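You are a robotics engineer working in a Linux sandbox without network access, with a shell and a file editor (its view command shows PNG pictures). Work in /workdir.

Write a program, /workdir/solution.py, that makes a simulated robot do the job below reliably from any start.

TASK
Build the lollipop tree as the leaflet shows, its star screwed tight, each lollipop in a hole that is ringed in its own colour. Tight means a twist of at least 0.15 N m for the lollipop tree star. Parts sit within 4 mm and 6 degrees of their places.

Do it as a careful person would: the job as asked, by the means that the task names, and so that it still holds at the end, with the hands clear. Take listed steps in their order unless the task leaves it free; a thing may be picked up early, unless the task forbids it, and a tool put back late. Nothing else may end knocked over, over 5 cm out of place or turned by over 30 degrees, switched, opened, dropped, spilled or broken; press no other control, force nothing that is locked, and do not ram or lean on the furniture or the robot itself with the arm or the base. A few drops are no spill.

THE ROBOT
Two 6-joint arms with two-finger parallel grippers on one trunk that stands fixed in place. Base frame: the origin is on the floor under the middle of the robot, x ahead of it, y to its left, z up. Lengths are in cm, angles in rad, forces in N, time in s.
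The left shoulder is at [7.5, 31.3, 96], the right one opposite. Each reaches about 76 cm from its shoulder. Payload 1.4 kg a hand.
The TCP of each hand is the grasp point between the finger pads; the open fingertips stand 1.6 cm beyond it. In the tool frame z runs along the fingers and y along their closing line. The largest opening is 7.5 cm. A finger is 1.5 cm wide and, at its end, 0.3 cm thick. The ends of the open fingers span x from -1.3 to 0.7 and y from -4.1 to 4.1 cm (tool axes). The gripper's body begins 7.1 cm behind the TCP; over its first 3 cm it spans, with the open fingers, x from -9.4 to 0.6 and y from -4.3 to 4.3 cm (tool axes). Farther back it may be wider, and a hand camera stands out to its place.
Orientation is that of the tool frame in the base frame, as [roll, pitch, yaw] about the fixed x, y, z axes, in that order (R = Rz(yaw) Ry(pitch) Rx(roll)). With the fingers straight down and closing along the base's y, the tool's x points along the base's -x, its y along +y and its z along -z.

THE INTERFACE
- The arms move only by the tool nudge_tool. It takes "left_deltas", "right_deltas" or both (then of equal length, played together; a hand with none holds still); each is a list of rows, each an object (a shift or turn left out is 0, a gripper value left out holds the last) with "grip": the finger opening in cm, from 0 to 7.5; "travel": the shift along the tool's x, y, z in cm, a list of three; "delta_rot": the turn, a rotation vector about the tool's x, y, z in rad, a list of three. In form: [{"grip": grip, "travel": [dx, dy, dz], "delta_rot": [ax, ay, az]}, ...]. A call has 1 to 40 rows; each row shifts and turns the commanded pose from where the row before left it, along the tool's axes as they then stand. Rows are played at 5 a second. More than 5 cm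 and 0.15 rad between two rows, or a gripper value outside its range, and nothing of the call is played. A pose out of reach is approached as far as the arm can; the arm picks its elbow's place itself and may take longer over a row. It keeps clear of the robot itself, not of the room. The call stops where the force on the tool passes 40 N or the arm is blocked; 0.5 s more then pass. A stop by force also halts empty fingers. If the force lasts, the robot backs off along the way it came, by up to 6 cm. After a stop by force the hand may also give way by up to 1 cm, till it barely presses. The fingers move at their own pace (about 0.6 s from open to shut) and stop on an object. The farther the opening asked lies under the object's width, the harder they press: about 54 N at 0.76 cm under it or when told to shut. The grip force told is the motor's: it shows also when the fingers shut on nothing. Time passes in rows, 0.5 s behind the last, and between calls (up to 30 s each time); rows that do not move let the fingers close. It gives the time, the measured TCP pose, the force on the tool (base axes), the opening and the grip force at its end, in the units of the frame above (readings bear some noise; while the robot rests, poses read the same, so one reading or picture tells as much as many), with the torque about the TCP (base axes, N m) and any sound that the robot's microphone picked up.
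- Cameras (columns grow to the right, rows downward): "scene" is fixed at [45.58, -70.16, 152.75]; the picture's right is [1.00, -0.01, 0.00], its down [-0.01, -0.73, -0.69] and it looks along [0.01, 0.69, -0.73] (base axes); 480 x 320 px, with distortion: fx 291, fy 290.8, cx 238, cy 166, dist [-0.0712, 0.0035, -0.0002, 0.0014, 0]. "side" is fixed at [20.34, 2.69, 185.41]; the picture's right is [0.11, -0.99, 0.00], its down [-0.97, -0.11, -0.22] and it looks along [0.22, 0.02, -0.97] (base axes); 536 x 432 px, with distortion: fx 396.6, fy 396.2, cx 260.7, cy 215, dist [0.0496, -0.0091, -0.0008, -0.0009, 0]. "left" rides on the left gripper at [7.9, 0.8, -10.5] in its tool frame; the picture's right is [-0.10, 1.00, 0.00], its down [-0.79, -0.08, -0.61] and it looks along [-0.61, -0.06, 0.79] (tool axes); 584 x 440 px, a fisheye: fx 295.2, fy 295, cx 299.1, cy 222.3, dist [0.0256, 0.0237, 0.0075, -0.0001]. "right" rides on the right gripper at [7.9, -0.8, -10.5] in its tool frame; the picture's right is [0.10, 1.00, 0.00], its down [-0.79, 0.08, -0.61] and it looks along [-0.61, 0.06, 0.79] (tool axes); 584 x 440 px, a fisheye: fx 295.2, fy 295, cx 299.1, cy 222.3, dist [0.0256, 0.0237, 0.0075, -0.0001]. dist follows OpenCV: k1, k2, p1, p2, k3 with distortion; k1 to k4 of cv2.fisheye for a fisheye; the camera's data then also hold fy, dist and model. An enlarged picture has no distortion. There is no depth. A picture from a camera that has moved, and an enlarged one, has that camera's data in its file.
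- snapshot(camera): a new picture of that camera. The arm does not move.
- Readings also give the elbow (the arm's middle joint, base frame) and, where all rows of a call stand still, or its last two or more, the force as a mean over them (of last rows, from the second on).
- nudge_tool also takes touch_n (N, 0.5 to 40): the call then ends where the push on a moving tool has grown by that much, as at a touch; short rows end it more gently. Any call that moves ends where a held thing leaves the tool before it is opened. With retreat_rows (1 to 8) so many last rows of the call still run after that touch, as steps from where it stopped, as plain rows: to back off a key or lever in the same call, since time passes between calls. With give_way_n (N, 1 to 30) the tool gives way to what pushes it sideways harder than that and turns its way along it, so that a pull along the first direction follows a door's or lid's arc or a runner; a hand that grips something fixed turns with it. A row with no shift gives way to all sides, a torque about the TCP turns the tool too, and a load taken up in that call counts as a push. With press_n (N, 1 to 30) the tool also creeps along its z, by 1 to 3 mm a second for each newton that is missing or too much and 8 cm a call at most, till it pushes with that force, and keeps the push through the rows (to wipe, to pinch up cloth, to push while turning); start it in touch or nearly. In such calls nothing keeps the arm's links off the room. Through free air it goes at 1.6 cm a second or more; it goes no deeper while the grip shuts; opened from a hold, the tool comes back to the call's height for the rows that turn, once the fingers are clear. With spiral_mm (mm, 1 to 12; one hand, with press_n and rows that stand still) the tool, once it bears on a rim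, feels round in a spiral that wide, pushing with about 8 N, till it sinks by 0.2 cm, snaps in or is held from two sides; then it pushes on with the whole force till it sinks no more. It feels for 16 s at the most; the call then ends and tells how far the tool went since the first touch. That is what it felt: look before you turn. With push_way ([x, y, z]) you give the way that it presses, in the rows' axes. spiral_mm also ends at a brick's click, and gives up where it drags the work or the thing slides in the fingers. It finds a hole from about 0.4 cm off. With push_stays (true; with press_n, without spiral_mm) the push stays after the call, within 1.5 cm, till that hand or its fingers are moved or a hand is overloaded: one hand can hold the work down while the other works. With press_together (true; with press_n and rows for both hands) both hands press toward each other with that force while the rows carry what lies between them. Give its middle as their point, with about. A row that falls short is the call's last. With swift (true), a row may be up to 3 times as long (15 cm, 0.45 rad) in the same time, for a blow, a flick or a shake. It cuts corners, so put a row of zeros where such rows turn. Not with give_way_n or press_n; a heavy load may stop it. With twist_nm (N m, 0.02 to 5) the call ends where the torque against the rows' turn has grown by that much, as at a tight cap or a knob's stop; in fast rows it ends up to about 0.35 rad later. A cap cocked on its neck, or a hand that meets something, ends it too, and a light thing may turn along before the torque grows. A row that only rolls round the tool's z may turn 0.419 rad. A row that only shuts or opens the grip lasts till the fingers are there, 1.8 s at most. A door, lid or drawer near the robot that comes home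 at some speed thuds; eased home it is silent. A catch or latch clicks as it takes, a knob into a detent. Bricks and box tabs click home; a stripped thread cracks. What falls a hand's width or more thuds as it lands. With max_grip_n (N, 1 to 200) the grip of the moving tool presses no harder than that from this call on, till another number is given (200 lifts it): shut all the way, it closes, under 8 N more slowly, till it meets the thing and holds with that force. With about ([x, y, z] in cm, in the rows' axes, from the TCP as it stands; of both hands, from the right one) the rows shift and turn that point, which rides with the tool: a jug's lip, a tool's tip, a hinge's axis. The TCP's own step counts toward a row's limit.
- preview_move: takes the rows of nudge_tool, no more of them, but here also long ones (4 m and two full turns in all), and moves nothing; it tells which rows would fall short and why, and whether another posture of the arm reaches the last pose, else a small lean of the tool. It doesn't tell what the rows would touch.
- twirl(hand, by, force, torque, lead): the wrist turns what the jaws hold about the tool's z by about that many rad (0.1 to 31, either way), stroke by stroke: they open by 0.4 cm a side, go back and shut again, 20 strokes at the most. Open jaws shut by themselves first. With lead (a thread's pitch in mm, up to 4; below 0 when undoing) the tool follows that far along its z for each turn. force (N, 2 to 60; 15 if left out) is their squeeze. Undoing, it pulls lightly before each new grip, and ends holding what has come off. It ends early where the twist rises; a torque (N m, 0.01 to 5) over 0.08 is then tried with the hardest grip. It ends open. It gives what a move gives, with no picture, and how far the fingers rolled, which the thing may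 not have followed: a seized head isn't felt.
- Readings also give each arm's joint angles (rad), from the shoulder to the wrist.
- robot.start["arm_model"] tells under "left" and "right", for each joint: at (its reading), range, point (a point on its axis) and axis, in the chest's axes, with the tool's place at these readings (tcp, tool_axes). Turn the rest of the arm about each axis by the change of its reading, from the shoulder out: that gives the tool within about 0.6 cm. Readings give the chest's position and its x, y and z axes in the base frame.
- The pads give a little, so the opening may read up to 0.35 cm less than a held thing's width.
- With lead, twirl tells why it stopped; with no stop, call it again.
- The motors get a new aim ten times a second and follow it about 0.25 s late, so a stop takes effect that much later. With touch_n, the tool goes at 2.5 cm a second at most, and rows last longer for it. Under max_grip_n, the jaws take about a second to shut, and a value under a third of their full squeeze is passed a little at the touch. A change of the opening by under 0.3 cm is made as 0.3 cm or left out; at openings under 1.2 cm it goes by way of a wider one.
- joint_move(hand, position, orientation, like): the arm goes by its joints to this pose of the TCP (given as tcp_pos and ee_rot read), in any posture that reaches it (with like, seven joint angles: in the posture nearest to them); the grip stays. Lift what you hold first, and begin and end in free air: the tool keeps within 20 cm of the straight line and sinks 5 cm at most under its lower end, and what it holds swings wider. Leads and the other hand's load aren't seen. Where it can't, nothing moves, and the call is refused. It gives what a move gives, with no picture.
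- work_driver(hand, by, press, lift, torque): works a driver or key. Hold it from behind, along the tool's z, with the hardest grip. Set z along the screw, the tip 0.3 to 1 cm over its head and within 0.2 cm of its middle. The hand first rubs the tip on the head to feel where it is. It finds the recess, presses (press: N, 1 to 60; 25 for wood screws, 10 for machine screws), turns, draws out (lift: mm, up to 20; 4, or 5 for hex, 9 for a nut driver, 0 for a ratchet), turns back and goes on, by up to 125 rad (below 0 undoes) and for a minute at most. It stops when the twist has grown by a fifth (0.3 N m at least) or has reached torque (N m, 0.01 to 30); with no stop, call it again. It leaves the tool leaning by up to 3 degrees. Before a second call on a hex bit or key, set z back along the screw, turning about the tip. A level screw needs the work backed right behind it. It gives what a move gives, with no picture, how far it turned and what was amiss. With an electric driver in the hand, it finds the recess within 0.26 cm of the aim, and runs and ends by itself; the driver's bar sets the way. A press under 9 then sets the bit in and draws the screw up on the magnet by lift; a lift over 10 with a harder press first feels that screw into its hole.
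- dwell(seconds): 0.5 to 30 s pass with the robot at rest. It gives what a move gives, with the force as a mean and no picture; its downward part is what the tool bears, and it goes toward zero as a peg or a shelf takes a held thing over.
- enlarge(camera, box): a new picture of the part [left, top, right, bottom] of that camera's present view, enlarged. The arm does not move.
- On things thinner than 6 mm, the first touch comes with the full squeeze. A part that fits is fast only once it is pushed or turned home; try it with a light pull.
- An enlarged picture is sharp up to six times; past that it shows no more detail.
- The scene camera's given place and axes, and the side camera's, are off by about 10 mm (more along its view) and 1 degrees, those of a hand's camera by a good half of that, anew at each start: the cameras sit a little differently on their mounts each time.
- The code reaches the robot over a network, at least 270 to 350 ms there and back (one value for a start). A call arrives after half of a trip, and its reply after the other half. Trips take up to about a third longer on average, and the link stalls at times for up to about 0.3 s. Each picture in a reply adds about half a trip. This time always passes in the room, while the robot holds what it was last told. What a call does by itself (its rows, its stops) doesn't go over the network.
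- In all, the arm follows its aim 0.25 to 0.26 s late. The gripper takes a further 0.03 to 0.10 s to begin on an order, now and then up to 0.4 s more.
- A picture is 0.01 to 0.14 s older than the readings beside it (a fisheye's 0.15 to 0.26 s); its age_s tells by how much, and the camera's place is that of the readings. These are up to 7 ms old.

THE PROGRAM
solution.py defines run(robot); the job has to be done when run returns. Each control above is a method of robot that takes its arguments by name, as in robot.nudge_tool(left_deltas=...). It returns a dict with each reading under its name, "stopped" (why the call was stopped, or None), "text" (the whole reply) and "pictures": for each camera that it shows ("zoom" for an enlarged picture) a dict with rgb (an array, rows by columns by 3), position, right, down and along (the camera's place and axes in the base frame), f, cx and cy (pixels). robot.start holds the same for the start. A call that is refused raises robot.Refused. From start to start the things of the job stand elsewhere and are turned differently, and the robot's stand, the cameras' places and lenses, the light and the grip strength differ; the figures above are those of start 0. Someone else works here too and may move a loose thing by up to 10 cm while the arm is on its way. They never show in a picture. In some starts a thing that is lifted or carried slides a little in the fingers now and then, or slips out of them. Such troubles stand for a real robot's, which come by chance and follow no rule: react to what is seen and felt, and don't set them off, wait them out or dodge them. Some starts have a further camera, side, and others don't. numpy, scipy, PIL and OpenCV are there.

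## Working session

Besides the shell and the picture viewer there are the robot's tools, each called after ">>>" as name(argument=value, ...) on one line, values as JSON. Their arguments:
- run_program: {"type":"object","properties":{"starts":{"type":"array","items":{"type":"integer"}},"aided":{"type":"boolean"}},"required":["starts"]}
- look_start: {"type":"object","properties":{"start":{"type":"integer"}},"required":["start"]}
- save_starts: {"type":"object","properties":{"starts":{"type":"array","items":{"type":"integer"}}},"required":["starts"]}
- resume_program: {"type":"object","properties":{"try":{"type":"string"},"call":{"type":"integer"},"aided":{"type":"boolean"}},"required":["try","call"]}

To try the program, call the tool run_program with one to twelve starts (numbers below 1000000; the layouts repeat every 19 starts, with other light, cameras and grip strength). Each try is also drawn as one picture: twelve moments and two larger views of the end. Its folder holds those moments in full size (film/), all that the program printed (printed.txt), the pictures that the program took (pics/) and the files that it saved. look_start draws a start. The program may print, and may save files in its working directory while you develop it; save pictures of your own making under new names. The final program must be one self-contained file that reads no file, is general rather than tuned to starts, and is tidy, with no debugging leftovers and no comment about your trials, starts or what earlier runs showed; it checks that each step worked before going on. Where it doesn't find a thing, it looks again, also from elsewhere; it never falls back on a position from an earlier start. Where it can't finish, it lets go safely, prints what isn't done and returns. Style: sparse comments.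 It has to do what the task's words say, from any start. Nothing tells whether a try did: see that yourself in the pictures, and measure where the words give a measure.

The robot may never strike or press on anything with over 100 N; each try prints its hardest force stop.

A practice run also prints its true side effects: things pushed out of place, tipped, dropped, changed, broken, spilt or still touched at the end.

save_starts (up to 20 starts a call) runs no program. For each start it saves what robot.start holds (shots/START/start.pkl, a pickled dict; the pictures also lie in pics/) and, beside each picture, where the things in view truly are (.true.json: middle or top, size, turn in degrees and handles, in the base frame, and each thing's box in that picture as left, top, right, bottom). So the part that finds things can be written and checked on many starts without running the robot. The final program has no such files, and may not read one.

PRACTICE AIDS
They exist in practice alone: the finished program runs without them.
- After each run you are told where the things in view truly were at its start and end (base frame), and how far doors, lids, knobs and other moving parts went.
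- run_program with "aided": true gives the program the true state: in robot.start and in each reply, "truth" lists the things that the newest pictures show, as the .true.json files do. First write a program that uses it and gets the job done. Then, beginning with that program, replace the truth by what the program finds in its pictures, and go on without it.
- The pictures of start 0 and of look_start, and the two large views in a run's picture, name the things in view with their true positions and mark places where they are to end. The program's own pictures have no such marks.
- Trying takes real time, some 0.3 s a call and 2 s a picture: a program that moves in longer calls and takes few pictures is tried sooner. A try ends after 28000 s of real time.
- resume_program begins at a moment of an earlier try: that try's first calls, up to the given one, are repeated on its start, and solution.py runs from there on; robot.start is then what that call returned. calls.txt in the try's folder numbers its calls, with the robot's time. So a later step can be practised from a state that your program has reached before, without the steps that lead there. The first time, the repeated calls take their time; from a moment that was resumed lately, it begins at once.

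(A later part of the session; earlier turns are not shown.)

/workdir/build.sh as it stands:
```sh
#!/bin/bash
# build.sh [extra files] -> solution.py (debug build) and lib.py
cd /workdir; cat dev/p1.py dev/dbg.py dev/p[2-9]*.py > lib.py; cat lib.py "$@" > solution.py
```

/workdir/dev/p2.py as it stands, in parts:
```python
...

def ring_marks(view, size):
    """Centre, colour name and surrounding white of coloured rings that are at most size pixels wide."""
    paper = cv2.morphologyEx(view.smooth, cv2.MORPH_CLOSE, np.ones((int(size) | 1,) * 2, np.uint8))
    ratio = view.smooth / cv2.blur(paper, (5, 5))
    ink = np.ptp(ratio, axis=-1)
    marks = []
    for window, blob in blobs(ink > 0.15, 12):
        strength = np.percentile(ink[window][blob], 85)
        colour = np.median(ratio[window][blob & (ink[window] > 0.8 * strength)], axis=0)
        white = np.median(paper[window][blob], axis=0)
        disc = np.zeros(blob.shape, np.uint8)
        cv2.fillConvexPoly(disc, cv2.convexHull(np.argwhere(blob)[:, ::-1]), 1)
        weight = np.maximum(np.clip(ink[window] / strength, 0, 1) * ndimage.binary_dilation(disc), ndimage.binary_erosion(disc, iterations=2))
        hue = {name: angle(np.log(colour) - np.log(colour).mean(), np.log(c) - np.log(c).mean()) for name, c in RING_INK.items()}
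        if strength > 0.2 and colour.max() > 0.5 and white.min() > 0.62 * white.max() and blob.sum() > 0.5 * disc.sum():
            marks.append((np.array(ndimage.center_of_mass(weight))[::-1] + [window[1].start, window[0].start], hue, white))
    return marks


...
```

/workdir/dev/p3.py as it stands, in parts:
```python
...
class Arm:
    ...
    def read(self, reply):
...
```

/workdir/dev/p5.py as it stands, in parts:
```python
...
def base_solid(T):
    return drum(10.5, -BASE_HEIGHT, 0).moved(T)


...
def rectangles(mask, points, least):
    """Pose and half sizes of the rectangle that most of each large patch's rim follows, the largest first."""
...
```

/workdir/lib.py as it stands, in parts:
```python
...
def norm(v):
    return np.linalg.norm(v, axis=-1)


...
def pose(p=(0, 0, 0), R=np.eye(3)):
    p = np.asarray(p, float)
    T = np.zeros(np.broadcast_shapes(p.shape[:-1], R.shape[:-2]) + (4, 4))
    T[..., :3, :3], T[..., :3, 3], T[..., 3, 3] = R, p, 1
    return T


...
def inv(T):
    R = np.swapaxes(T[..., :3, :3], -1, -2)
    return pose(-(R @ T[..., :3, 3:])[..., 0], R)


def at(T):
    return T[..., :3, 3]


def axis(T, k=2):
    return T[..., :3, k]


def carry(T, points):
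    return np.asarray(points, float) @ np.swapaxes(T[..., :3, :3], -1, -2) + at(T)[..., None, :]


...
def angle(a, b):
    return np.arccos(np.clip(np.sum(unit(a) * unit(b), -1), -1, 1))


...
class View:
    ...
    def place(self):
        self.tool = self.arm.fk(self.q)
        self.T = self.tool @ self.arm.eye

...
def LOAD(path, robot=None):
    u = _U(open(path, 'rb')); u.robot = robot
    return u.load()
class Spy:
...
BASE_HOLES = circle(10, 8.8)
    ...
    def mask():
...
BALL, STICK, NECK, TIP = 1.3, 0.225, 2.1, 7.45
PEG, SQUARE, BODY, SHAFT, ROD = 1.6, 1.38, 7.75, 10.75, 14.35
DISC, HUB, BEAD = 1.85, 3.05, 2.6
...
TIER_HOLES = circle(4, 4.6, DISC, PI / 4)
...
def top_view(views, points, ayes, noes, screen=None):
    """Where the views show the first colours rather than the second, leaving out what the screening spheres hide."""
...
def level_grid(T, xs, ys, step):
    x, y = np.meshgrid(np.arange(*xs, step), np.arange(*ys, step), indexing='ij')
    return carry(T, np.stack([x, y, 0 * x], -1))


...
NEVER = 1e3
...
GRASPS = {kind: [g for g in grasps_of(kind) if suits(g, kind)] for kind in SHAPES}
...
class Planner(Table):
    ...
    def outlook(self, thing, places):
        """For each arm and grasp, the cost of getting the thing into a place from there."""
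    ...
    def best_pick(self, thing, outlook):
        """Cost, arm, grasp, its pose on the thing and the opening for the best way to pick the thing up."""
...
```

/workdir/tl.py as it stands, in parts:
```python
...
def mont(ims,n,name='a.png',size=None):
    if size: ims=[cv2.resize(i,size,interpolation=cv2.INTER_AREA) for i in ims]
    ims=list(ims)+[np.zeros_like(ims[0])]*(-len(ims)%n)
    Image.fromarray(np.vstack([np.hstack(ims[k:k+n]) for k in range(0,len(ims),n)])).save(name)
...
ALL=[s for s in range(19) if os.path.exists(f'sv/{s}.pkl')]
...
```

```bash
cd /workdir; cat dev/p5.py dev/p6.py; cat dev/e3.py dev/e4.py mkst.py tl.py
```

```text
# ---------------------------------------------------------------- getting to know the table

BASE_HEIGHT, MAT_HEIGHT, RACK_HEIGHT = 2.3, 0.9, 2.3
WANTED = {'trunk': 1, 'tier': 1, 'bead': 1, 'star': 1, 'red': 2, 'orange': 2, 'green': 2, 'blue': 2, 'purple': 2, 'pink': 4}


def base_solid(T):
    return drum(10.5, -BASE_HEIGHT, 0).moved(T)


def top_view(views, points, ayes, noes, screen=None):
    """Where the views show the first colours rather than the second, leaving out what the screening spheres hide."""
    vote = np.array([(name in ayes) - (name in noes) for name in COLOURS + ['']], np.float32)
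    total = np.zeros(points.shape[:-1], np.float32)
    for view in views:
        image = vote[colours(view).astype(int)] * unhidden(view)
        for ball in [] if screen is None else screen[(screen[:, :3] - at(view.T)) @ axis(view.T) > 5]:
            cv2.circle(image, tuple(view.project(ball[:3]).astype(int).tolist()), int(view.f[0] * (ball[3] + 0.25) / norm(ball[:3] - at(view.T))), 0, -1)
        near = points[..., 2] - view.T[2, 3] < -0.5 * norm(points - at(view.T))
        total[near] += view.sample(image, view.project(points[near])) * (-unit(points[near] - at(view.T))[:, 2] - 0.5)
    return ndimage.uniform_filter(total, 3) > 0.15


def level_grid(T, xs, ys, step):
    x, y = np.meshgrid(np.arange(*xs, step), np.arange(*ys, step), indexing='ij')
    return carry(T, np.stack([x, y, 0 * x], -1))


def rectangles(mask, points, least):
    """Pose and half sizes of the rectangle that most of each large patch's rim follows, the largest first."""
    labels, _ = ndimage.label(mask)
    step = norm(points[1, 0] - points[0, 0])
    area = step ** 2 * np.bincount(labels.ravel())[1:]
    for k in np.argsort(-area)[:(area >= least).sum()]:
        patch = ndimage.binary_fill_holes(labels == k + 1)
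        rim = points[patch & ~ndimage.binary_erosion(patch)]
        middle = np.median(points[patch], axis=0)
        half = [step * np.percentile(n[n > 0], 60) / 2 for n in (patch.sum(0), patch.sum(1))]
        place = lambda x: pose(middle + [*x[:2], 0]) @ turn(Z, x[2] / 20)
        x = np.r_[0, 0, 0, half]
        for scale in (1.5, 0.25):
            x = least_squares(lambda x: np.r_[(np.abs(carry(inv(place(x)), rim))[:, :2] - x[3:]).max(1), 0.03 * x[:3]], x, loss='cauchy', f_scale=scale).x
        yield place(x), x[3:] + step / 2


class Table(Room):
    """Finds the base, the fixtures around it and the loose parts."""
    census = None

    def survey(self):
        self.views = []
        level = self.arms[0].shoulder[2]
        self.fixtures = [block((18, -90, 0), (120, 90, level - 3.5))]
        for arm in self.arms:
            self.go(arm, arm.rest, 7.5)
        self.base = self.search_base(level - 19)
        self.keep_high(15.5)
        for arm in self.arms:
            self.circle_base(arm, 9)
            self.park(arm)
        self.base, rings, self.ring_colours = ring_sights(self.views)
        self.base = calibrate(self.arms, self.base, rings)
        self.keep_high(13.5)
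        for arm in self.arms:
            self.cover(arm, level_grid(self.base @ pose([0, 31 * arm.side, 0]), (-17, 17), (-15, 16), 3).reshape(-1, 3), 8, self.views)
            self.park(arm)
        SAVE('survey', (self, getattr(self.arms[0].robot, 'start').get('truth')))  #D
        self.take_stock(rings)

    def keep_high(self, height):
        x, _, z = at(self.base)
        self.fixtures = [block((18, -90, 0), (120, 90, z + height)), block((x + 13, -90, 0), (120, 90, 170))]

    @property
    def floor(self):
        return self.base[2, 3] - BASE_HEIGHT

    def take_stock(self, rings):
        for view in self.views:
            view.place()
        balls = [b for colour in SWEETS for b in [(colour, *b) for b in find_balls(self.views, colour)] if len(b[2]) > 5]
        sights = [(v, k, carry(inv(v.T), [min(round_spots(v, colour), key=lambda p: angle(p - at(v.T), ball - at(v.T)))])[0])
                  for k, (colour, ball, shown) in enumerate(balls) for v in shown]
        self.map_table()
        inset = np.array([(self.mat_size - np.abs(carry(inv(self.mat), [ball])[0, :2])).min() for _, ball, _ in balls])
        levels = np.where(np.abs(inset) > 0.7, BALL - BASE_HEIGHT - MAT_HEIGHT * (inset < 0), 99)
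        self.base = calibrate(self.arms, self.base, rings, sights, levels)
        for view in self.views:
            view.place()
        self.map_table()
        for name in WANTED:
            self.things += self.find(name, self.views)[:WANTED[name]]
        self.map_racks()

    def map_table(self):
        """The mat, the table under it, the leaflet that leans behind it and the corner where the shelf stands."""
        points = level_grid(pose([*self.base[:2, 3], self.floor]), (-30, 30), (-60, 60), 0.4)
        mat = ndimage.binary_opening(top_view(self.views, points, ['mat'], ['table', 'wood', 'white', 'brown']), iterations=2)
        self.mat, self.mat_size = next(rectangles(ndimage.binary_closing(mat, np.ones((3, 25))), points, 500))
        x, y = self.mat_size
        solids = [block((-x, -y, -3), (x, y, 0)), block((-x - 4, -y - 3, -8), (x + 40, y + 50, -MAT_HEIGHT)),
                  block((x + 1.5, -y - 60, -70), (x + 40, -y - 3, 110)), block((x + 24, -y - 60, -70), (x + 40, y + 50, 110))]
        points = level_grid(self.mat @ pose(-MAT_HEIGHT * Z), (x, x + 10), (-y, y), 0.4)
        for T, (depth, width) in rectangles(top_view(self.views, points, ['white'], ['table', 'wood', 'mat']), points, 40):
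            solids.append(block((0, -width - 1, -25), (36, width + 1, 0.5)).moved(inv(self.mat) @ T @ pose(-depth * X) @ turn(Y, -1.1)))
        self.fixtures = [s.moved(self.mat) for s in solids]

    def map_racks(self):
        trunk = np.vstack([np.zeros((0, 4))] + [spheres(t.T, FILLING['trunk']) for t in self.things if t.kind == 'trunk'])
        x, y = self.mat_size - 0.7
        wooden = True
        for height in (0.2, RACK_HEIGHT):
            points = level_grid(self.mat @ pose(height * Z), (-x, x), (-y, y), 0.2)
            wooden &= top_view(self.views, points, ['wood', 'table', 'brown'], ['mat', 'dark', 'steel', 'white', 'yellow'], trunk)
        wooden = ndimage.binary_opening(ndimage.binary_fill_holes(wooden), np.ones((8, 8)))
        for T, half in rectangles(wooden, points, 17):
            self.fixtures.append(block([*-half, -RACK_HEIGHT], [*half, 0]).moved(T))
            LOG('   rack', at(inv(self.base) @ T), rotvec(inv(self.base) @ T)[2], 2 * half) if OFF == '2' else 0  #D

    def find(self, name, views, around=None):
        """The things of this name that the views show, on the whole table or around a point, the surest first."""
        x, y = self.mat_size
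        corners = carry(self.mat, brick([-x - 6, x + 16], [-y - 5, y + 18], [-1, 10]))
        low, high = corners.min(0), corners.max(0)
        if around is not None:
            low, high = np.maximum(low, around - [16, 16, 20]), np.minimum(high, around + [16, 16, 20])
        if name in SWEETS:
            balls = sorted(find_balls(views, name), key=lambda b: -len(b[1]))
            return [lollipop_at(views, name, ball, shown, self.stick_ways(ball)) for ball, shown in balls
                    if (low - [0, 0, 2] < ball).all() and (ball < high).all() and base_solid(self.base).distance(ball) > 0.7]
        if name == 'tier':
            return [t for t in [find_tier(views, self.floor + DISC)] if t]
        if self.census is None or self.census.views is not views:
            self.census = Census(views, low, high)
        return [t for t in [find_trunk(self.census, self.floor) if name == 'trunk' else find_small(self.census, name)] if t]

    def stick_ways(self, ball):
        ways = directions(4000)
        tips = carry(inv(self.mat), ball + TIP * ways)
        overhang = tips[:, 1] < -self.mat_size[1] - 2
        if ball[2] > self.floor + 5:
            return ways[ways[:, 2] < -0.9]
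        return ways[((tips[:, 2] > -MAT_HEIGHT) | overhang) & (ways[:, 2] < 0.75)]

    def search_base(self, level):
        for x, y in (45, 0), (45, 12), (45, -12), (56, 0), (34, 0), (45, 25), (45, -25):
            for arm in self.arms:
                q = self.lookouts(arm, [x, y, level], 34, 40)
                if len(q) and self.reach(arm, q[np.argmax(-axis(arm.fk(q) @ arm.eye)[:, 2] - 0.2 * np.abs(q - arm.q).max(1))]):
                    view = self.look(arm)
                    spot = spot_base(view)
                    if spot:
                        self.views.append(view)
                        return spot[0]
                self.park(arm)
        raise Trouble('the base is not in sight')

    def circle_base(self, arm, count):
        """Takes pictures of the base in postures that differ as much as they can."""
        self.park(self.other(arm))
        q = self.lookouts(arm, at(self.base), 24, 40, 5000)
        rings = carry(inv(arm.fk(q) @ arm.eye), carry(self.base, BASE_HOLES))
        q = q[(arm.lens.sample(unhidden(arm.lens), arm.lens.pixel(rings)) > 0.5).sum(1) >= 9]
        traits, chosen = q * [2, 1, 1, 1, 1, 0.6], [0]
        while len(chosen) < min(count + 4, len(q)):
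            chosen.append(np.argmax(norm(traits[:, None] - traits[chosen]).min(1)))
        todo, spare, good = list(q[chosen[:count]]), list(q[chosen[count:]]), 0
        while todo:
            self.reach(arm, todo.pop(np.argmin(np.abs(np.array(todo) - arm.q).max(1))))
            self.views.append(self.look(arm))
            if spot_base(self.views[-1]):
                good += 1
            elif spare:
                todo.append(spare.pop(0))
        if good < 5:
            raise Trouble(f'the {arm.name} camera cannot make out the base')

    def cover(self, arm, points, count, known):
        """Adds pictures to the known ones that show the points from new directions."""
        def worth(E):
            c = carry(inv(E), points)
            rays = unit(points - at(E)[..., None, :])
            shown = arm.lens.sample(unhidden(arm.lens), arm.lens.pixel(c)) * (c[..., 2] > 0.55 * norm(c))
            return shown * np.clip((50 - norm(c)) / 20, 0, 1) * np.clip(-2.5 * rays[..., 2] - 1, 0, 1), rays

        q = self.lookouts(arm, self.random.permutation(points), 20, 40, 5000)[:400]
        gain, rays = worth(arm.fk(q) @ arm.eye)
        counted = 0
        for _ in range(min(count, len(q))):
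            for view in known[counted:]:
                had, ways = worth(view.T)
                gain = gain * (1 - had * (0.4 + 0.6 * np.exp(-(angle(rays, ways) / 0.4) ** 2)))
            counted = len(known)
            best = np.argmax(gain.sum(1) / (4 + np.abs(q - arm.q).max(1)))
            gain[best] = 0
            if self.reach(arm, q[best], 7.5):
                known.append(self.look(arm))


# ---------------------------------------------------------------- choosing grasps

BACK = 6.0
NEVER = 1e3


class Grasp:
    """A tool pose in a part's frame that closes on the part's axis at a height, slanted from that axis.

    bother counts against taking the part this way and finish against setting it in place this way."""

    def __init__(self, zone, width, height, slant, depth, roll=0, across=-0.3, bother=0.0, finish=NEVER):
        self.zone, self.width, self.bother, self.finish = zone, width, bother, finish
        self.point = np.array([across, 0, depth])
        self.G = pose(height * Z) @ turn(Z, np.radians(roll)) @ turn(Y, PI - np.radians(slant)) @ pose(-self.point)


def grasps_of(kind):
    steep = [s * sign for s in range(45, 136, 15) for sign in (1, -1)]
    if kind == 'lollipop':
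        for slant, depth in itertools.product(range(-120, 121, 10), (0.4, 0.85)):
            yield Grasp('ball', 2.56, 0, slant, depth, bother=depth, finish=((slant - 25) / 25) ** 2 if 0 <= slant <= 50 else NEVER)
        for height, slant, depth in itertools.product((3.2, 4.2, 5.2, 6.2), steep, (0.6, 0.95)):
            yield Grasp('stick', 2 * STICK, -height, slant, depth, bother=2 * depth - 1 + 0.2 * abs(height - 4.2) + abs(abs(slant) - 90) / 60)
    if kind == 'trunk':
        for slant in range(-100, 101, 10):
            yield Grasp('shaft', SQUARE, 9.4, slant, 0.3, finish=((slant - 35) / 30) ** 2 if 0 <= slant <= 70 else NEVER)
        for height, slant, roll, depth in itertools.product((2.5, 4), steep, range(0, 90, 15), (0.3, 0.7)):
            yield Grasp('body', 3.0, height, slant, depth, roll, bother=depth + 0.2 * abs(height - 4) + abs(abs(slant) - 90) / 60)
    if kind == 'tier':
        for slant, roll in itertools.product(range(0, 51, 10), range(0, 90, 10)):
            yield Grasp('hub', 3.3, DISC + 0.1 + 0.5 * np.sin(np.radians(slant)), slant, 1.6, roll, 0.1, finish=((slant - 10) / 20) ** 2)
    if kind == 'bead':
        for slant, height in itertools.product(range(-170, 181, 10), (0.9, 1.3, 1.7)):
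            yield Grasp('side', 2.8, height, slant, 0.7, bother=abs(height - 1.5), finish=((slant - 20) / 30) ** 2 if 0 <= slant <= 70 else NEVER)
    if kind == 'star':
        for slant in range(-100, 101, 10):
            yield Grasp('plate', 1.12, 3.3, slant, 0.4, finish=((slant - 20) / 25) ** 2 if 0 <= slant <= 60 else NEVER)
        for slant, roll, depth in itertools.product(steep, range(0, 180, 15), (0.5, 0.9)):
            yield Grasp('hub', 2.8, 0.7, slant, depth, roll, bother=depth + abs(abs(slant) - 90) / 60)


def suits(grasp, kind):
    """Whether the hand gets there without meeting the rest of the part."""
    solids = [s.moved(np.eye(4)) for s in SOLIDS[kind]]
    path = grasp.G @ pose(-np.arange(0.5, BACK)[:, None] * Z)
    return min(gaps(spheres(grasp.G, hand(grasp.width + 0.1)), solids).min(), gaps(spheres(path, hand(grasp.width + 0.6)), solids).min()) > -0.02


GRASPS = {kind: [g for g in grasps_of(kind) if suits(g, kind)] for kind in SHAPES}
SYMMETRY = {'lollipop': 24, 'trunk': 4, 'tier': 4, 'bead': 24, 'star': 2}
RISE = {'lollipop': 3.2, 'trunk': 3.0, 'tier': 8.0, 'bead': 4.8, 'star': 2.2}


def spins(count):
    return turn(Z, np.arange(count) * 2 * PI / count)


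def pinch(gap):
    """The cost of a narrow gap."""
    return np.where(gap > -0.1, 5 * np.exp(-np.maximum(gap, -0.1) / 0.25) + 0.5 * np.exp(-np.abs(gap)), NEVER)


def strain(q):
    """The cost of a posture near the joints' limits or the stretched arm."""
    room = leeway(q)
    return np.where(room > 0.03, 2 * np.exp(-np.abs(room) / 0.08) + 2 * np.exp(-(np.nan_to_num(q[..., 2]) - 0.24).clip(0) / 0.15), NEVER)


class Planner(Table):
    def trial(self, arm, T, stages, skip):
        """The cost of tool poses, each tried in stages: a shift in the room, a step back and an opening."""
        paths = [arm.ik(pose(shift) @ T @ pose(-back * Z)) for shift, back, _ in stages]
        cost = np.max([strain(q) for q in paths], 0)
        gap = np.full(cost.shape, FAR)
        for q, (_, _, width) in zip(paths, stages):
            alive = (cost < NEVER) & (gap > -0.1)
            gap[alive] = np.minimum(gap[alive], self.clearance(arm, q[alive], width, skip, None, alone=True))
        return cost + pinch(gap)

    def settings(self, arm, thing, holds, width, places):
        """Tool poses that set the thing in each place, for each hold and each way round, and their costs."""
        T = np.asarray(places)[:, None, None] @ spins(4 if SYMMETRY[thing.kind] == 4 else 36)[:, None] @ np.asarray(holds)
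        rise, loose = RISE[thing.kind], width + 0.8
        stages = [(0 * Z, back, loose) for back in (0, 1.5, 3, 5)] + [(z * Z, 0, width) for z in (rise / 2, rise)]
        return T, self.trial(arm, T, stages, [thing])

    def outlook(self, thing, places):
        """For each arm and grasp, the cost of getting the thing into a place from there."""
        grasps = GRASPS[thing.kind]
        last = [k for k, g in enumerate(grasps) if g.finish < NEVER]
        costs = {arm: np.full(len(grasps), NEVER) for arm in self.arms}
        for arm in self.arms:
            cost = self.settings(arm, thing, [grasps[k].G for k in last], grasps[last[0]].width, places)[1]
            costs[arm][last] = 1.5 * cost.min((0, 1)) + [grasps[k].finish for k in last]
        zones = np.array([g.zone for g in grasps])
        passing = np.where((zones[:, None] != zones) | (thing.kind == 'bead'), 3.0, NEVER) + [g.bother for g in grasps]
        for arm in self.arms * 2:
            costs[arm] = np.minimum(costs[arm], (passing + costs[self.other(arm)]).min(1))
        return costs

    def best_pick(self, thing, outlook):
        """Cost, arm, grasp, its pose on the thing and the opening for the best way to pick the thing up."""
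        grasps = GRASPS[thing.kind]
        G = spins(SYMMETRY[thing.kind])[:, None] @ np.array([g.G for g in grasps])
        T = thing.T @ G
        widths = np.array([g.width for g in grasps])
        best = (NEVER,)
        for arm, width, spare in itertools.product(self.arms, set(widths), (1.6, 0.8)):
            base = outlook[arm] + [g.bother for g in grasps] + pinch(np.array(spare / 2)) + 0.5 * (1 + axis(T)[..., 2])
            chosen = np.argwhere((widths == width) & (base < best[0]) & (axis(T)[..., 2] < -0.1))
            stages = [(0 * Z, back, width + spare) for back in (0, 1, 2, 3.5)] + [(0 * Z, BACK, 5), (4 * Z, 0, width)]
            if len(chosen):
                cost = base[tuple(chosen.T)] + self.trial(arm, T[tuple(chosen.T)], stages, [thing])
                spin, k = chosen[np.argmin(cost)]
                if cost.min() < best[0]:
                    best = (cost.min(), arm, grasps[k], G[spin, k], width + spare)
        return best

    def best_meeting(self, giver, outlook):
        """The giver's joint angles, and the taker's grasp with its pose on the thing, for handing the load over."""
        thing, taker = giver.load, self.other(giver)
        grasps = GRASPS[thing.kind]
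        G = spins(SYMMETRY[thing.kind])[:, None] @ np.array([g.G for g in grasps])
        cost = np.tile(outlook[taker] + [g.bother for g in grasps], (len(G), 1))
        cost[cost > cost.min() + 2.5] = NEVER
        held = np.vstack([spheres(giver.hold @ pose(-back * Z), giver.gripper(giver.width + 1.2)) for back in (0, 2, 4.5)])
        for width in {g.width for g in grasps}:
            alive = (cost < NEVER) & ([g.width == width for g in grasps])
            gap = np.min([gaps(spheres(G[alive] @ pose(-back * Z), taker.gripper(width + 1.6)), [], held).min(-1) for back in (0, 3)], 0)
            cost[alive] += pinch(gap / 2 - 0.2)
        options = np.argwhere(cost < min(cost.min() + 2.5, NEVER))
        if not len(options):
            raise Trouble(f'the {thing.name} cannot be handed over')

        count = 30000
        spots = carry(self.mat, self.random.uniform([-8, -24, 7], [12, 24, 26], (count, 3)))
        tools = pose(spots, Rotation.from_quat(self.random.normal(size=(count, 4))).as_matrix())
        q = giver.ik(tools)
        keep = np.flatnonzero((strain(q) < 1) & (axis(tools)[:, 2] < 0.3))[:1500]
        keep = keep[self.clearance(giver, q[keep], alone=True) > 2.5]
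        pairs = np.repeat(keep, 60)
        spin, k = options[self.random.integers(len(options), size=len(pairs))].T
        T = tools[pairs] @ inv(giver.hold) @ G[spin, k]
        total = (cost[spin, k] + strain(q[pairs]) + strain(taker.ik(T)) + 0.08 * (spots[pairs, 2] - self.floor)
                 + 0.3 * np.abs(q[pairs] - giver.q).max(1) + 1.0 * (norm(spots[pairs, :2] - self.base[:2, 3]) < 13))
        for n in np.argsort(total)[:min(400, (total < NEVER).sum())]:
            path = taker.ik(T[n] @ pose(-np.array([0, 3, BACK])[:, None] * Z))
            away = giver.ik(tools[pairs[n]] @ pose(-np.array([0, 5])[:, None] * Z))
            if strain(np.r_[path, away]).max() < 1.5 and self.clearance(giver, away, alone=True).min() > 2:
                if self.clearance(taker, path, 5, alone=True).min() > 2 and self.apart(giver, away, taker, path, grasps[k[n]].width + 1.6):
                    return q[pairs[n]], grasps[k[n]], G[spin[n], k[n]]
        raise Trouble(f'the hands find no place to pass the {thing.name}')

    @staticmethod
    def apart(giver, away, taker, path, width):
        first, second = giver.body(away)[0].reshape(-1, 4), taker.body(path, width)[0].reshape(-1, 4)
        gap = cdist(first[:, :3], second[:, :3]) - first[:, 3:] - second[:, 3]
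        return (gap > 0.3 + 0.6 * np.maximum(first[:, 3:], second[:, 3])).all()
def run(robot):
    t=Table(Spy(robot));t.survey()
def run(robot):
    robot=Spy(robot);t=Room(robot);a=t.arms[0];t.fixtures=[block((18,-90,0),(120,90,92))]
    T=pose([50,20,99])@turn(Z,-.2)@turn(Y,PI-.7);q0=a.ik(T);LOG(q0);t.go(a,q0)
    out=[]
    def rec(tag): out.append((tag,robot.clock,a.aim.copy(),a.motors.copy(),a.force.copy()))
    rec('go')
    for k in range(5): a.read(robot.dwell(seconds=.5*(k+1)));rec('dwell')
    for st,n in (.001,6),(.003,3):
        for d in [1]*n+[-1]*2*n+[1]*n:
            a.play([a.aim+d*st]);rec(f'step{st}')
    rng=np.random.default_rng(1)
    for k in range(8):
        g=q0+rng.normal(0,.01,6)
        a.play([g+x*.002*np.ones(6) for x in (6,6,-5,-5,4,4,-3,-3,2,2,-1,-1,0)]);rec('dither')
    for k in range(8):
        g=pose(rng.normal(0,.2,3))@T
        a.play([a.ik(pose(2*Z)@g),a.ik(pose(2*Z)@g)],.3);a.play([a.ik(g)],.05);rec('down')
    SAVE('out',out)
exec(open('tl.py').read())
SS=ALL[int(sys.argv[1])::2] if len(sys.argv)<3 else map(int,sys.argv[2:])
for s in SS:
    t,tr,W=getsv(s);t0=time.time()
    t.base,rings,t.ring_colours=ring_sights(t.views)
    OFF=None;LOG=lambda *a:0;t.base=calibrate(t.arms,t.base,rings);t.take_stock(rings)
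    W=t.base@pose(-nominal(s)-[.7,0,0])
    R=np.array([np.r_[at(inv(t.base)@f.T)[:2],2*f.half[:2]] for f in sorted(t.fixtures[5:],key=lambda f:round(at(inv(t.base)@f.T)[0]/7)*100+f.T[1,3])])
    print(s,len(t.things),len(t.fixtures),'mat',at(inv(t.base)@t.mat)[:2],t.mat_size,np.abs(R-[[-10.5,18,5,5],[1,-24.5,3,15.4],[1,24.5,3,15.4],[8,-27.5,3,21.4],[8,27.5,3,21.4]]).max(0) if len(R)==5 else R,(at(inv(t.base)@t.fixtures[4].T@pose([-18,0,12.25]))).round(1),t.fixtures[4].half[1].round(1))
    check([x for x in t.things if x.kind!='star' and (x.colour!='pink' or any('pink' in y['name'] and norm(carry(W,[y['centre']])[0]-at(x.T))<4 for y in tr))],tr,W);t.census=None;SAVE(f'st/{s}',(t,tr))
import os,glob,sys;os.environ['OFF']='1';exec(open('lib.py').read())
from PIL import Image
BX={0:48,1:43,2:53,3:48,4:48,5:43,6:38,7:48,8:38,9:43,10:38,11:43,13:48,14:48,15:48,16:43,17:43,18:43}
def nominal(s): s%=19;return np.array([BX[s],{2:-3}.get(s,7 if s in(1,3,5,6,7,14,17,18) else 2),77.2])
def tdir(x):
    t,y=np.radians([x['tilt'],x['yaw']]);return np.array([np.sin(t)*np.cos(y),np.sin(t)*np.sin(y),np.cos(t)])
SETS=[0,1,2,5,9,10,11,14,17]
def ortho(vs,z,xs,ys,img=lambda v:v.smooth):
    P=np.stack([*np.meshgrid(xs,ys,indexing='ij'),np.full((len(xs),len(ys)),z)],-1)
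    L=[]
    for a in {v.arm for v in vs}:
        own=[v for v in vs if v.arm is a]
        free=ndimage.binary_erosion(np.max([v.rgb.mean(-1) for v in own],0)>.5*a.white.mean(),iterations=3).astype(np.float32)
        for v in own:
            px=v.project(P);o=v.sample(img(v),px);o[(v.sample(free,px)<.99)|(v.ray(px)[...,2]>-.5)]=np.nan;L.append(o)
    return np.array(L)
def draw(v,pieces,T,im=None,reach=.1,s=1):
    if im is None: im=cv2.resize(v.rgb,None,fx=s,fy=s)
    p,n,px,w=edges(v,pieces,T,reach)
    for a,b in zip(v.project(carry(T,p)),w):
        cv2.circle(im,tuple(int(round((c+.5)*s-.5)) for c in a),1,(0,255,0) if b>.25 else (255,0,0),-1)
    return im
def mont(ims,n,name='a.png',size=None):
    if size: ims=[cv2.resize(i,size,interpolation=cv2.INTER_AREA) for i in ims]
    ims=list(ims)+[np.zeros_like(ims[0])]*(-len(ims)%n)
    Image.fromarray(np.vstack([np.hstack(ims[k:k+n]) for k in range(0,len(ims),n)])).save(name)
def tri(vs,pxs):
    D=[v.ray(np.array(p,float)) for v,p in zip(vs,pxs)];M=[np.eye(3)-np.outer(d,d) for d in D]
    return np.linalg.solve(sum(M),sum(m@at(v.T) for m,v in zip(M,vs)))
def getset(s):
    A,V,tr,T=LOAD(f'cal/cal{s}.pkl');vs=[v for t,v in V if t!='tips']
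    for v in vs:v.place()
    return A,vs,tr,T,T@pose(-nominal(s)-[.7,0,0])
def check(things,tr,W):
    tr=list(tr)
    for t in things:
        if t is None: print('  MISSING');continue
        T=inv(W)@t.T;c=at(T)+axis(T)*{'lollipop':-3.1,'trunk':6.4,'tier':1.55,'bead':1.3,'star':2.7}[t.kind]
        m=[x for x in tr if t.name.split()[0] in x['name'] and norm(c-x['centre'])<4]
        e=c-m[0]['centre'] if m else None;tl=np.degrees(angle(axis(T),Z))
        if m: tr.remove(m[0])
        if e is None or norm(e)>.8 or abs(tl-m[0]['tilt'])>8 or getattr(t,'quality',1)<.35: print('  ',t.name,c,'err',e,'tilt',round(tl),m and m[0]['tilt'],'q',round(getattr(t,'quality',1),2),getattr(t,'n',''))
    print('  unmatched',[(x['name'],x['centre']) for x in tr])
import warnings;warnings.filterwarnings('ignore')
ALL=[s for s in range(19) if os.path.exists(f'sv/{s}.pkl')]
def getsv(s):
    t,tr=LOAD(f'sv/{s}.pkl');return t,tr,t.base@pose(-nominal(s)-[.7,0,0])
PAL=np.array([(220,30,30),(255,140,0),(0,180,0),(30,60,255),(140,50,200),(255,150,200),(0,200,200),(255,255,0),(170,120,50),(220,190,140),(255,255,255),(90,110,130),(140,140,140),(30,30,30),(90,50,10),(0,0,0)],np.uint8)
def crop(v,p,r,im=None,n=200):
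    E=frame(at(v.T),p-at(v.T),axis(v.T,0));d=norm(p-at(v.T));g=np.linspace(-r,r,n)
    px=v.project(carry(E,np.stack([*np.meshgrid(g,g),np.full((n,n),d)],-1)))
    return v.sample(v.rgb if im is None else im,px)
def nearest(vs,p,k):
    ok=[v for v in vs if v.sample(unhidden(v),v.project(p[None]))[0]>.5 and (p-at(v.T))@axis(v.T)>0]
    return sorted(ok,key=lambda v:norm(at(v.T)-p))[:k]
def tpos(tr,W,name): return [carry(W,[x['centre']])[0] for x in tr if name in x['name']]
```

```bash
cd /workdir; cat > t.py <<'E'
exec(open('tl.py').read())
ims=[]
for s in ALL:
    t,tr=LOAD(f'st/{s}.pkl')
    for v in t.views: v.place()
    points = level_grid(pose([*t.base[:2, 3], t.floor]), (-30, 30), (-60, 60), 0.4)
    mat = ndimage.binary_opening(top_view(t.views, points, ['mat'], ['table', 'wood', 'white', 'brown']), iterations=2)
    ims.append(np.pad(mat,2,constant_values=1).astype(np.uint8)*255)
    np.save(f'/tmp/mat{s}.npy',mat)
mont(ims,4)
E
time python t.py
```

```text
real	0m31.478s
user	0m28.492s
sys	0m3.023s
```

View /workdir/a.png

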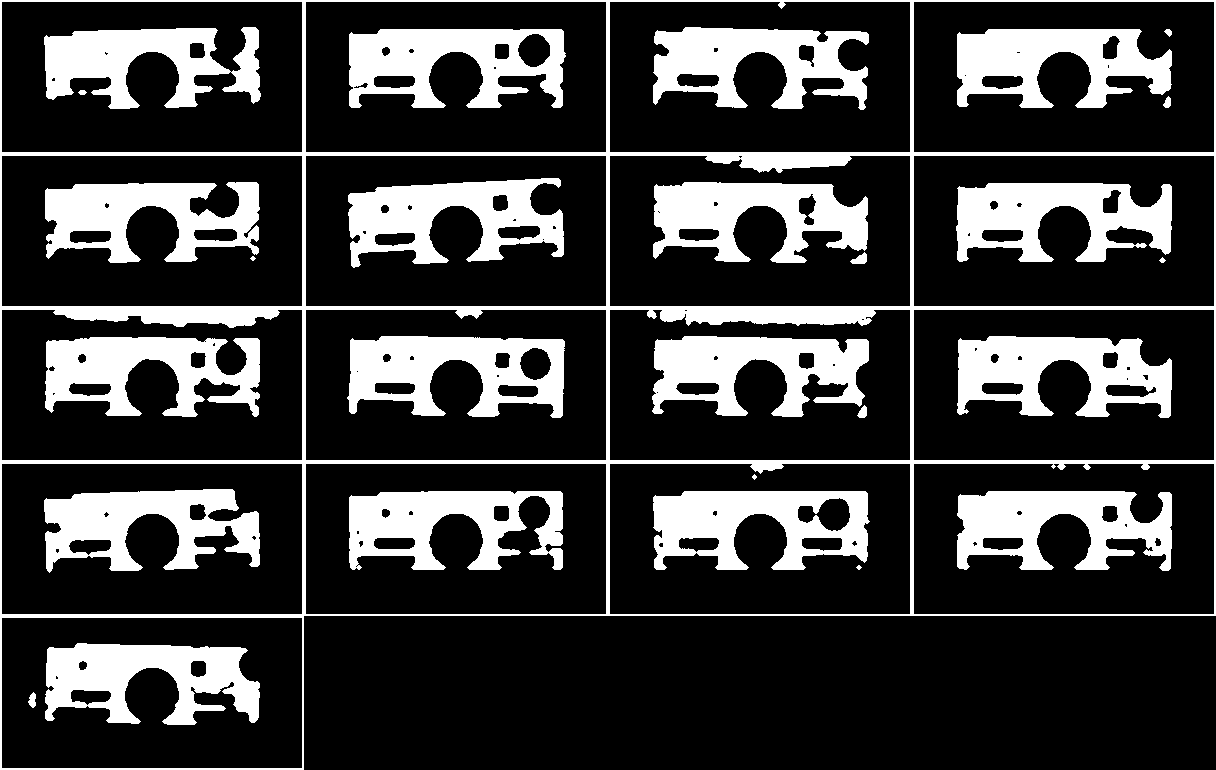

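```bash
cd /workdir; python - <<'E'
s=open('dev/p5.py').read()
s=s.replace("""        self.mat, self.mat_size = next(rectangles(ndimage.binary_closing(mat, np.ones((3, 25))), points, 500))
""","""        labels = ndimage.label(ndimage.binary_closing(mat, np.ones((3, 25))))[0]
        mat = filled_hull(labels == np.bincount(labels.ravel())[1:].argmax() + 1)
        self.mat, self.mat_size = next(rectangles(mat, points, 0))
""")
open('dev/p5.py','w').write(s)
s=open('dev/p2.py').read()
s=s.replace("""        disc = np.zeros(blob.shape, np.uint8)
        cv2.fillConvexPoly(disc, cv2.convexHull(np.argwhere(blob)[:, ::-1]), 1)
""","""        disc = filled_hull(blob)
""")
s=s.replace("""def ring_marks(view, size):""","""def filled_hull(mask):
    return cv2.fillConvexPoly(np.zeros(mask.shape, np.uint8), cv2.convexHull(np.argwhere(mask)[:, ::-1]), 1)


def ring_marks(view, size):""")
open('dev/p2.py','w').write(s)
E
./build.sh; export OMP_NUM_THREADS=1 OPENBLAS_NUM_THREADS=1; (python mkst.py 0 > o0.txt 2>&1 &) ; python mkst.py 1 > o1.txt 2>&1; sleep 20; cat o0.txt o1.txt
```

```text
1 18 10 mat [-3.59  0.17] [15.79 43.17] [0.07 0.1  0.22 0.2 ] [ 18.3 -21.8  -3.2] 24.8
  unmatched []
3 18 10 mat [-3.62 -0.02] [15.77 42.98] [0.08 0.1  0.22 0.19] [ 18.7 -24.6  -3.2] 28.0
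  unmatched []
5 18 10 mat [-3.55 -0.03] [16.   42.86] [0.15 0.18 0.21 0.24] [ 18.6 -20.5  -3.2] 22.4
  unmatched []
7 18 10 mat [-3.59 -0.07] [15.77 43.03] [0.07 0.22 0.25 0.18] [ 17.6 -22.6  -3.2] 24.8
  unmatched []
9 18 10 mat [-3.55 -0.13] [15.92 43.17] [0.05 0.13 0.38 0.22] [ 15.1 -16.7  -3.2] 22.3
  unmatched []
13 18 10 mat [-3.49  0.01] [15.94 42.89] [0.08 0.13 0.36 0.16] [ 15.1 -17.2  -3.2] 22.4
  unmatched []
15 18 10 mat [-3.58 -0.19] [15.78 42.8 ] [0.06 0.11 0.24 0.19] [ 17.2 -19.5  -3.2] 22.4
  unmatched []
17 18 10 mat [-3.48 -0.02] [15.88 42.97] [0.06 0.09 0.25 0.19] [ 15.1 -17.   -3.2] 22.4
   green lollipop [ 56.83 -40.47  72.67] err [-2.47 -2.17  0.17] tilt 37 32 q 0.28 
  unmatched []
```

View /workdir/start0/pics/000_scene.png

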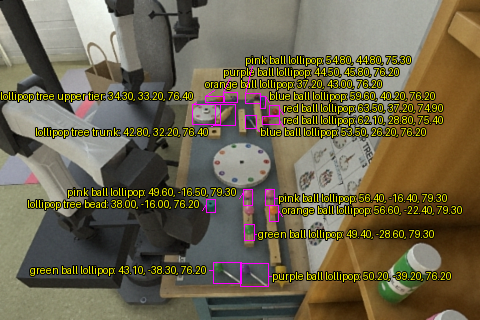

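View /workdir/start0/pics/000_side.png

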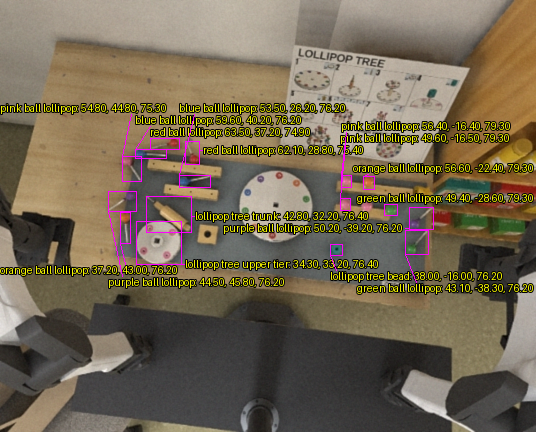

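```bash
cd /workdir; sleep 30; cat o0.txt; ls runs | tail -30; cat runs/017*/log.txt | head -20
```

```text
0 18 10 mat [-3.61  0.1 ] [15.83 43.03] [0.06 0.27 0.21 0.37] [ 18.8 -22.1  -3.2] 24.0
   blue lollipop [58.83 40.4  77.31] err [-0.77  0.2   1.11] tilt 107 90 q 0.65 
  unmatched []
2 18 10 mat [-3.65  0.01] [15.92 42.92] [0.1  0.09 0.19 0.21] [ 15.3 -18.   -3.2] 23.1
  unmatched []
4 18 10 mat [-3.53  0.03] [15.89 42.87] [0.05 0.2  0.23 0.33] [ 15.3 -17.6  -3.2] 22.8
  unmatched []
6 18 10 mat [-3.55  0.01] [15.9  42.89] [0.08 0.29 0.25 0.19] [ 16.8 -18.5  -3.2] 22.4
  unmatched []
8 18 10 mat [-3.49 -0.01] [15.83 42.93] [0.06 0.11 0.22 0.11] [ 17.3 -20.6  -3.2] 22.5
  unmatched []
10 18 10 mat [-3.51 -0.03] [15.88 43.08] [0.08 0.16 0.28 0.26] [ 15.1 -17.4  -3.2] 22.8
  unmatched []
14 18 10 mat [-3.57 -0.04] [15.91 42.93] [0.04 0.11 0.24 0.15] [ 18.9 -19.8  -3.2] 22.0
  unmatched []
16 18 10 mat [-3.61  0.23] [15.77 43.16] [0.09 0.11 0.21 0.2 ] [ 17.5 -16.5  -3.2] 19.2
   green lollipop [ 42.51 -36.79  77.35] err [0.21 0.21 1.15] tilt 103 90 q 0.9 
   green lollipop [ 41.89 -37.38  77.58] err None tilt 21 [] q 0.42 
  unmatched [('green ball lollipop', [42.4, -41.3, 76.2])]
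18 18 11 mat [-3.74 -1.99] [15.95 44.83] [[ -3.55 -44.62  30.6    3.19]
 [-10.44  17.95   5.11   5.2 ]
 [  1.05 -24.58   2.82  15.56]
 [  1.05  24.6    2.95  15.57]
 [  8.05 -27.65   2.81  21.38]
 [  8.03  27.55   2.77  21.38]] [ 15.6 -20.6  -3.2] 22.3
  unmatched []
010_start10
010_start11
010_start14
010_start17
010_start2
010_start5
010_start9
011_start14
012_start14
013_start14
014_start0
014_start10
014_start14
014_start17
015_start1
015_start11
015_start13
015_start15
015_start2
015_start3
015_start4
015_start5
015_start6
015_start7
015_start8
015_start9
016_start16
016_start18
017_start3
017_start4
0 [-0.23  0.22  1.65  0.57  0.02 -0.02]
0 [-0.23  0.22  1.65  0.57  0.02 -0.02]
```

```bash
cd /workdir; python - <<'E'
s=open('dev/p5.py').read()
s=s.replace("np.ones((3, 25))","np.ones((3, 7))")
s=s.replace("""    census = None

    def survey""","""    census, base = None, pose()

    def solids(self, skip=()):
        return super().solids(skip) + [base_solid(self.base)]

    def survey""")
open('dev/p5.py','w').write(s)
E
./build.sh; export OMP_NUM_THREADS=1 OPENBLAS_NUM_THREADS=1; python mkst.py 0 18 > o0.txt &
cat > t.py <<'E'
exec(open('tl.py').read())
print({k:len(v) for k,v in GRASPS.items()})
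DEPTH=2.0
def places_of(t,x):
    if x.kind=='lollipop':
        if x.colour=='pink':
            tier=[y for y in t.things if y.kind=='tier'][0];H=carry(tier.T,TIER_HOLES);D=1.6
        else: H=carry(t.base,BASE_HOLES)[[c==x.colour for c in t.ring_colours]];D=2
        P=pose(H+(TIP-D)*Z)
        return [p for p in P if not any(y.placed and norm(at(y.T)-at(p))<1 for y in t.things)]
    return [t.base@pose({'trunk':0,'tier':BODY,'bead':BODY+HUB,'star':BODY+HUB+BEAD}[x.kind]*Z)]
for s in map(int,sys.argv[1:]):
    t,tr=LOAD(f'st/{s}.pkl');t.__class__=Planner
    print('SET',s,at(t.base))
    for x in list(t.things):
        t0=time.time();P=places_of(t,x);P=[max(P,key=lambda p:p[0,3])]
        o=t.outlook(x,P);t1=time.time();b=t.best_pick(x,o);t2=time.time()
        if b[0]>=NEVER: print('  ',x.name,at(inv(t.base)@x.T),axis(x.T),'NO PICK',[round(c.min(),1) for c in o.values()])
        else:
            _,arm,g,G,w=b;k=GRASPS[x.kind].index(g)
            print(f'   {x.name:16s}',at(inv(t.base)@x.T).round(0),axis(x.T).round(1),f'{b[0]:.1f}',arm.name,g.zone,round(np.degrees(angle(axis(G),-Z))),'open',round(w-g.width,1),f'look {o[arm][k]:.1f}',[round(float(c.min()),1) for c in o.values()],f't {t1-t0:.1f} {t2-t1:.1f}')
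        x.T=P[0];x.placed=True
E
python t.py 0 2; wait; cat o0.txt
```

```text
{'lollipop': 145, 'trunk': 330, 'tier': 54, 'bead': 108, 'star': 189}
SET 0 [48.53  3.17 77.54]
   trunk            [-9. 25. -1.] [ 0.5  0.9 -0. ] 12.7 left shaft 90 open 0.8 look 6.4 [0.1, 0.1] t 0.1 0.3
   tier             [-14.  31.  -2.] [ 0. -0.  1.] 1.4 left hub 20 open 1.6 look 0.8 [0.8, 1.4] t 0.1 0.0
   bead             [-10. -18.  -2.] [-0.  0.  1.] 2.6 left side 20 open 1.6 look 1.0 [1.0, 1.3] t 0.2 0.1
   star [  9.24 -39.23  -0.72] [-0.01 -0.97 -0.25] NO PICK [np.float64(0.5), np.float64(0.5)]
   red lollipop [16.07 32.24 -1.98] [ 0.42 -0.91  0.04] NO PICK [np.float64(1000.0), np.float64(1000.0)]
   red lollipop     [11. 25. -1.] [-0.8 -0.5  0.3] 8.4 left stick 60 open 0.8 look 3.9 [0.3, 0.3] t 0.1 0.2
   orange lollipop  [  8. -24.   5.] [0. 0. 1.] 7.8 right ball 40 open 1.6 look 6.4 [10.2, 6.4] t 0.0 0.1
   orange lollipop  [-8. 42. -1.] [1.  0.3 0. ] 6.0 left stick 90 open 1.6 look 4.1 [0.3, 0.6] t 0.1 0.2
   green lollipop   [  1. -31.   5.] [-0. -0.  1.] 1.6 right ball 40 open 1.6 look 0.6 [4.0, 0.6] t 0.1 0.1
   green lollipop   [ -8. -39.  -1.] [-0.8  0.6  0. ] 5.8 right stick 90 open 1.6 look 3.9 [0.3, 3.0] t 0.1 0.2
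   blue lollipop    [11. 41. -1.] [ 0.2  0.9 -0.3] 9.7 left ball 120 open 1.6 look 7.2 [0.5, 4.0] t 0.1 0.1
   blue lollipop    [ 4. 27. -1.] [-0.3  0.9 -0. ] 8.3 left stick 90 open 0.8 look 3.9 [1.5, 0.3] t 0.1 0.3
   purple lollipop  [ -1. -39.  -1.] [-0.8  0.6  0. ] 8.3 right stick 75 open 1.6 look 5.7 [1.9, 5.7] t 0.1 0.2
   purple lollipop  [-2. 42. -1.] [ 0.7 -0.7 -0. ] 5.0 left stick 90 open 1.6 look 3.9 [0.4, 0.3] t 0.2 0.2
   pink lollipop    [  8. -18.   5.] [-0. -0.  1.] 1.8 right ball 40 open 1.6 look 0.9 [0.5, 0.7] t 0.1 0.3
   pink lollipop    [  1. -18.   5.] [0. 0. 1.] 2.0 left ball 40 open 1.6 look 0.8 [0.6, 2.0] t 0.1 0.1
   pink lollipop    [  1. -24.   5.] [0.  0.1 1. ] 1.1 right ball 30 open 1.6 look 0.2 [0.8, 0.1] t 0.1 0.1
   pink lollipop    [ 8. 45. -1.] [ 0.7  0.7 -0. ] 8.5 left stick 90 open 1.6 look 4.9 [0.1, 1.1] t 0.1 0.3
SET 2 [53.9  -4.22 77.37]
   trunk            [-16.  24.  -1.] [ 0. -0.  1.] 0.7 right shaft 40 open 1.6 look 0.1 [0.1, 0.1] t 0.0 0.1
   tier             [-10.  37.  -2.] [-0. -0.  1.] 3.2 left hub 40 open 1.6 look 2.6 [2.6, 1.4] t 0.1 0.1
   bead             [-11. -18.  -2.] [ 0. -0.  1.] 3.1 right side 30 open 1.6 look 1.3 [1.8, 1.3] t 0.2 0.1
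   star             [ -9. -37.  -1.] [-0.4 -0.9 -0.2] 6.4 right hub 105 open 1.6 look 4.0 [1.0, 0.5] t 0.1 0.1
   red lollipop [-5.74 20.79 -0.97] [ 0.7  -0.72 -0.01] NO PICK [np.float64(1000.0), np.float64(1000.0)]
   red lollipop     [-0. 41. -1.] [-0.7 -0.8  0. ] 5.2 left stick 90 open 1.6 look 3.9 [0.3, 0.3] t 0.1 0.1
   orange lollipop [ 3.78 19.17 -1.03] [ 0.18 -0.98 -0.06] NO PICK [np.float64(1000.0), np.float64(1000.0)]
   orange lollipop  [  1. -42.  -1.] [-0.9  0.4  0. ] 5.6 right stick 75 open 1.6 look 3.9 [0.3, 0.5] t 0.1 0.2
   green lollipop   [  1. -31.   5.] [-0. -0.  1.] 1.9 right ball 40 open 1.6 look 0.9 [4.3, 0.8] t 0.1 0.1
   green lollipop   [  8. -36.   5.] [0. 0. 1.] 3.1 right ball 50 open 1.6 look 2.1 [0.3, 1.8] t 0.1 0.1
   blue lollipop    [ 8. 24.  5.] [ 0. -0.  1.] 2.3 left ball 40 open 1.6 look 0.8 [0.8, 4.7] t 0.1 0.0
   blue lollipop    [12. 32. -1.] [-0.4 -0.9  0. ] 7.0 left stick 60 open 1.6 look 3.9 [3.9, 0.3] t 0.1 0.2
   purple lollipop  [ 1. 31.  5.] [0. 0. 1.] 11.3 left ball 50 open 1.6 look 9.8 [9.8, 13.7] t 0.1 0.1
   purple lollipop  [ 10. -40.  -0.] [-0.9  0.5  0.1] 6.7 right stick 45 open 1.6 look 4.5 [0.7, 0.3] t 0.1 0.2
   pink lollipop    [  8. -18.   5.] [-0.1  0.   1. ] 2.5 right ball 40 open 1.6 look 1.6 [1.4, 1.6] t 0.1 0.3
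   pink lollipop    [  1. -18.   5.] [0. 0. 1.] 2.2 right ball 40 open 1.6 look 1.2 [4.6, 0.9] t 0.1 0.3
   pink lollipop    [  1. -25.   5.] [-0.1  0.   1. ] 2.2 right ball 40 open 1.6 look 1.2 [0.3, 0.8] t 0.1 0.3
   pink lollipop    [ 8. 42. -1.] [ 0.5 -0.9 -0. ] 4.6 left stick 90 open 1.6 look 3.6 [1.6, 0.1] t 0.1 0.1
18 18 10 mat [-3.75 -0.02] [15.95 42.86] [0.07 0.13 0.23 0.29] [ 15.6 -20.6  -3.2] 22.3
  unmatched []
```

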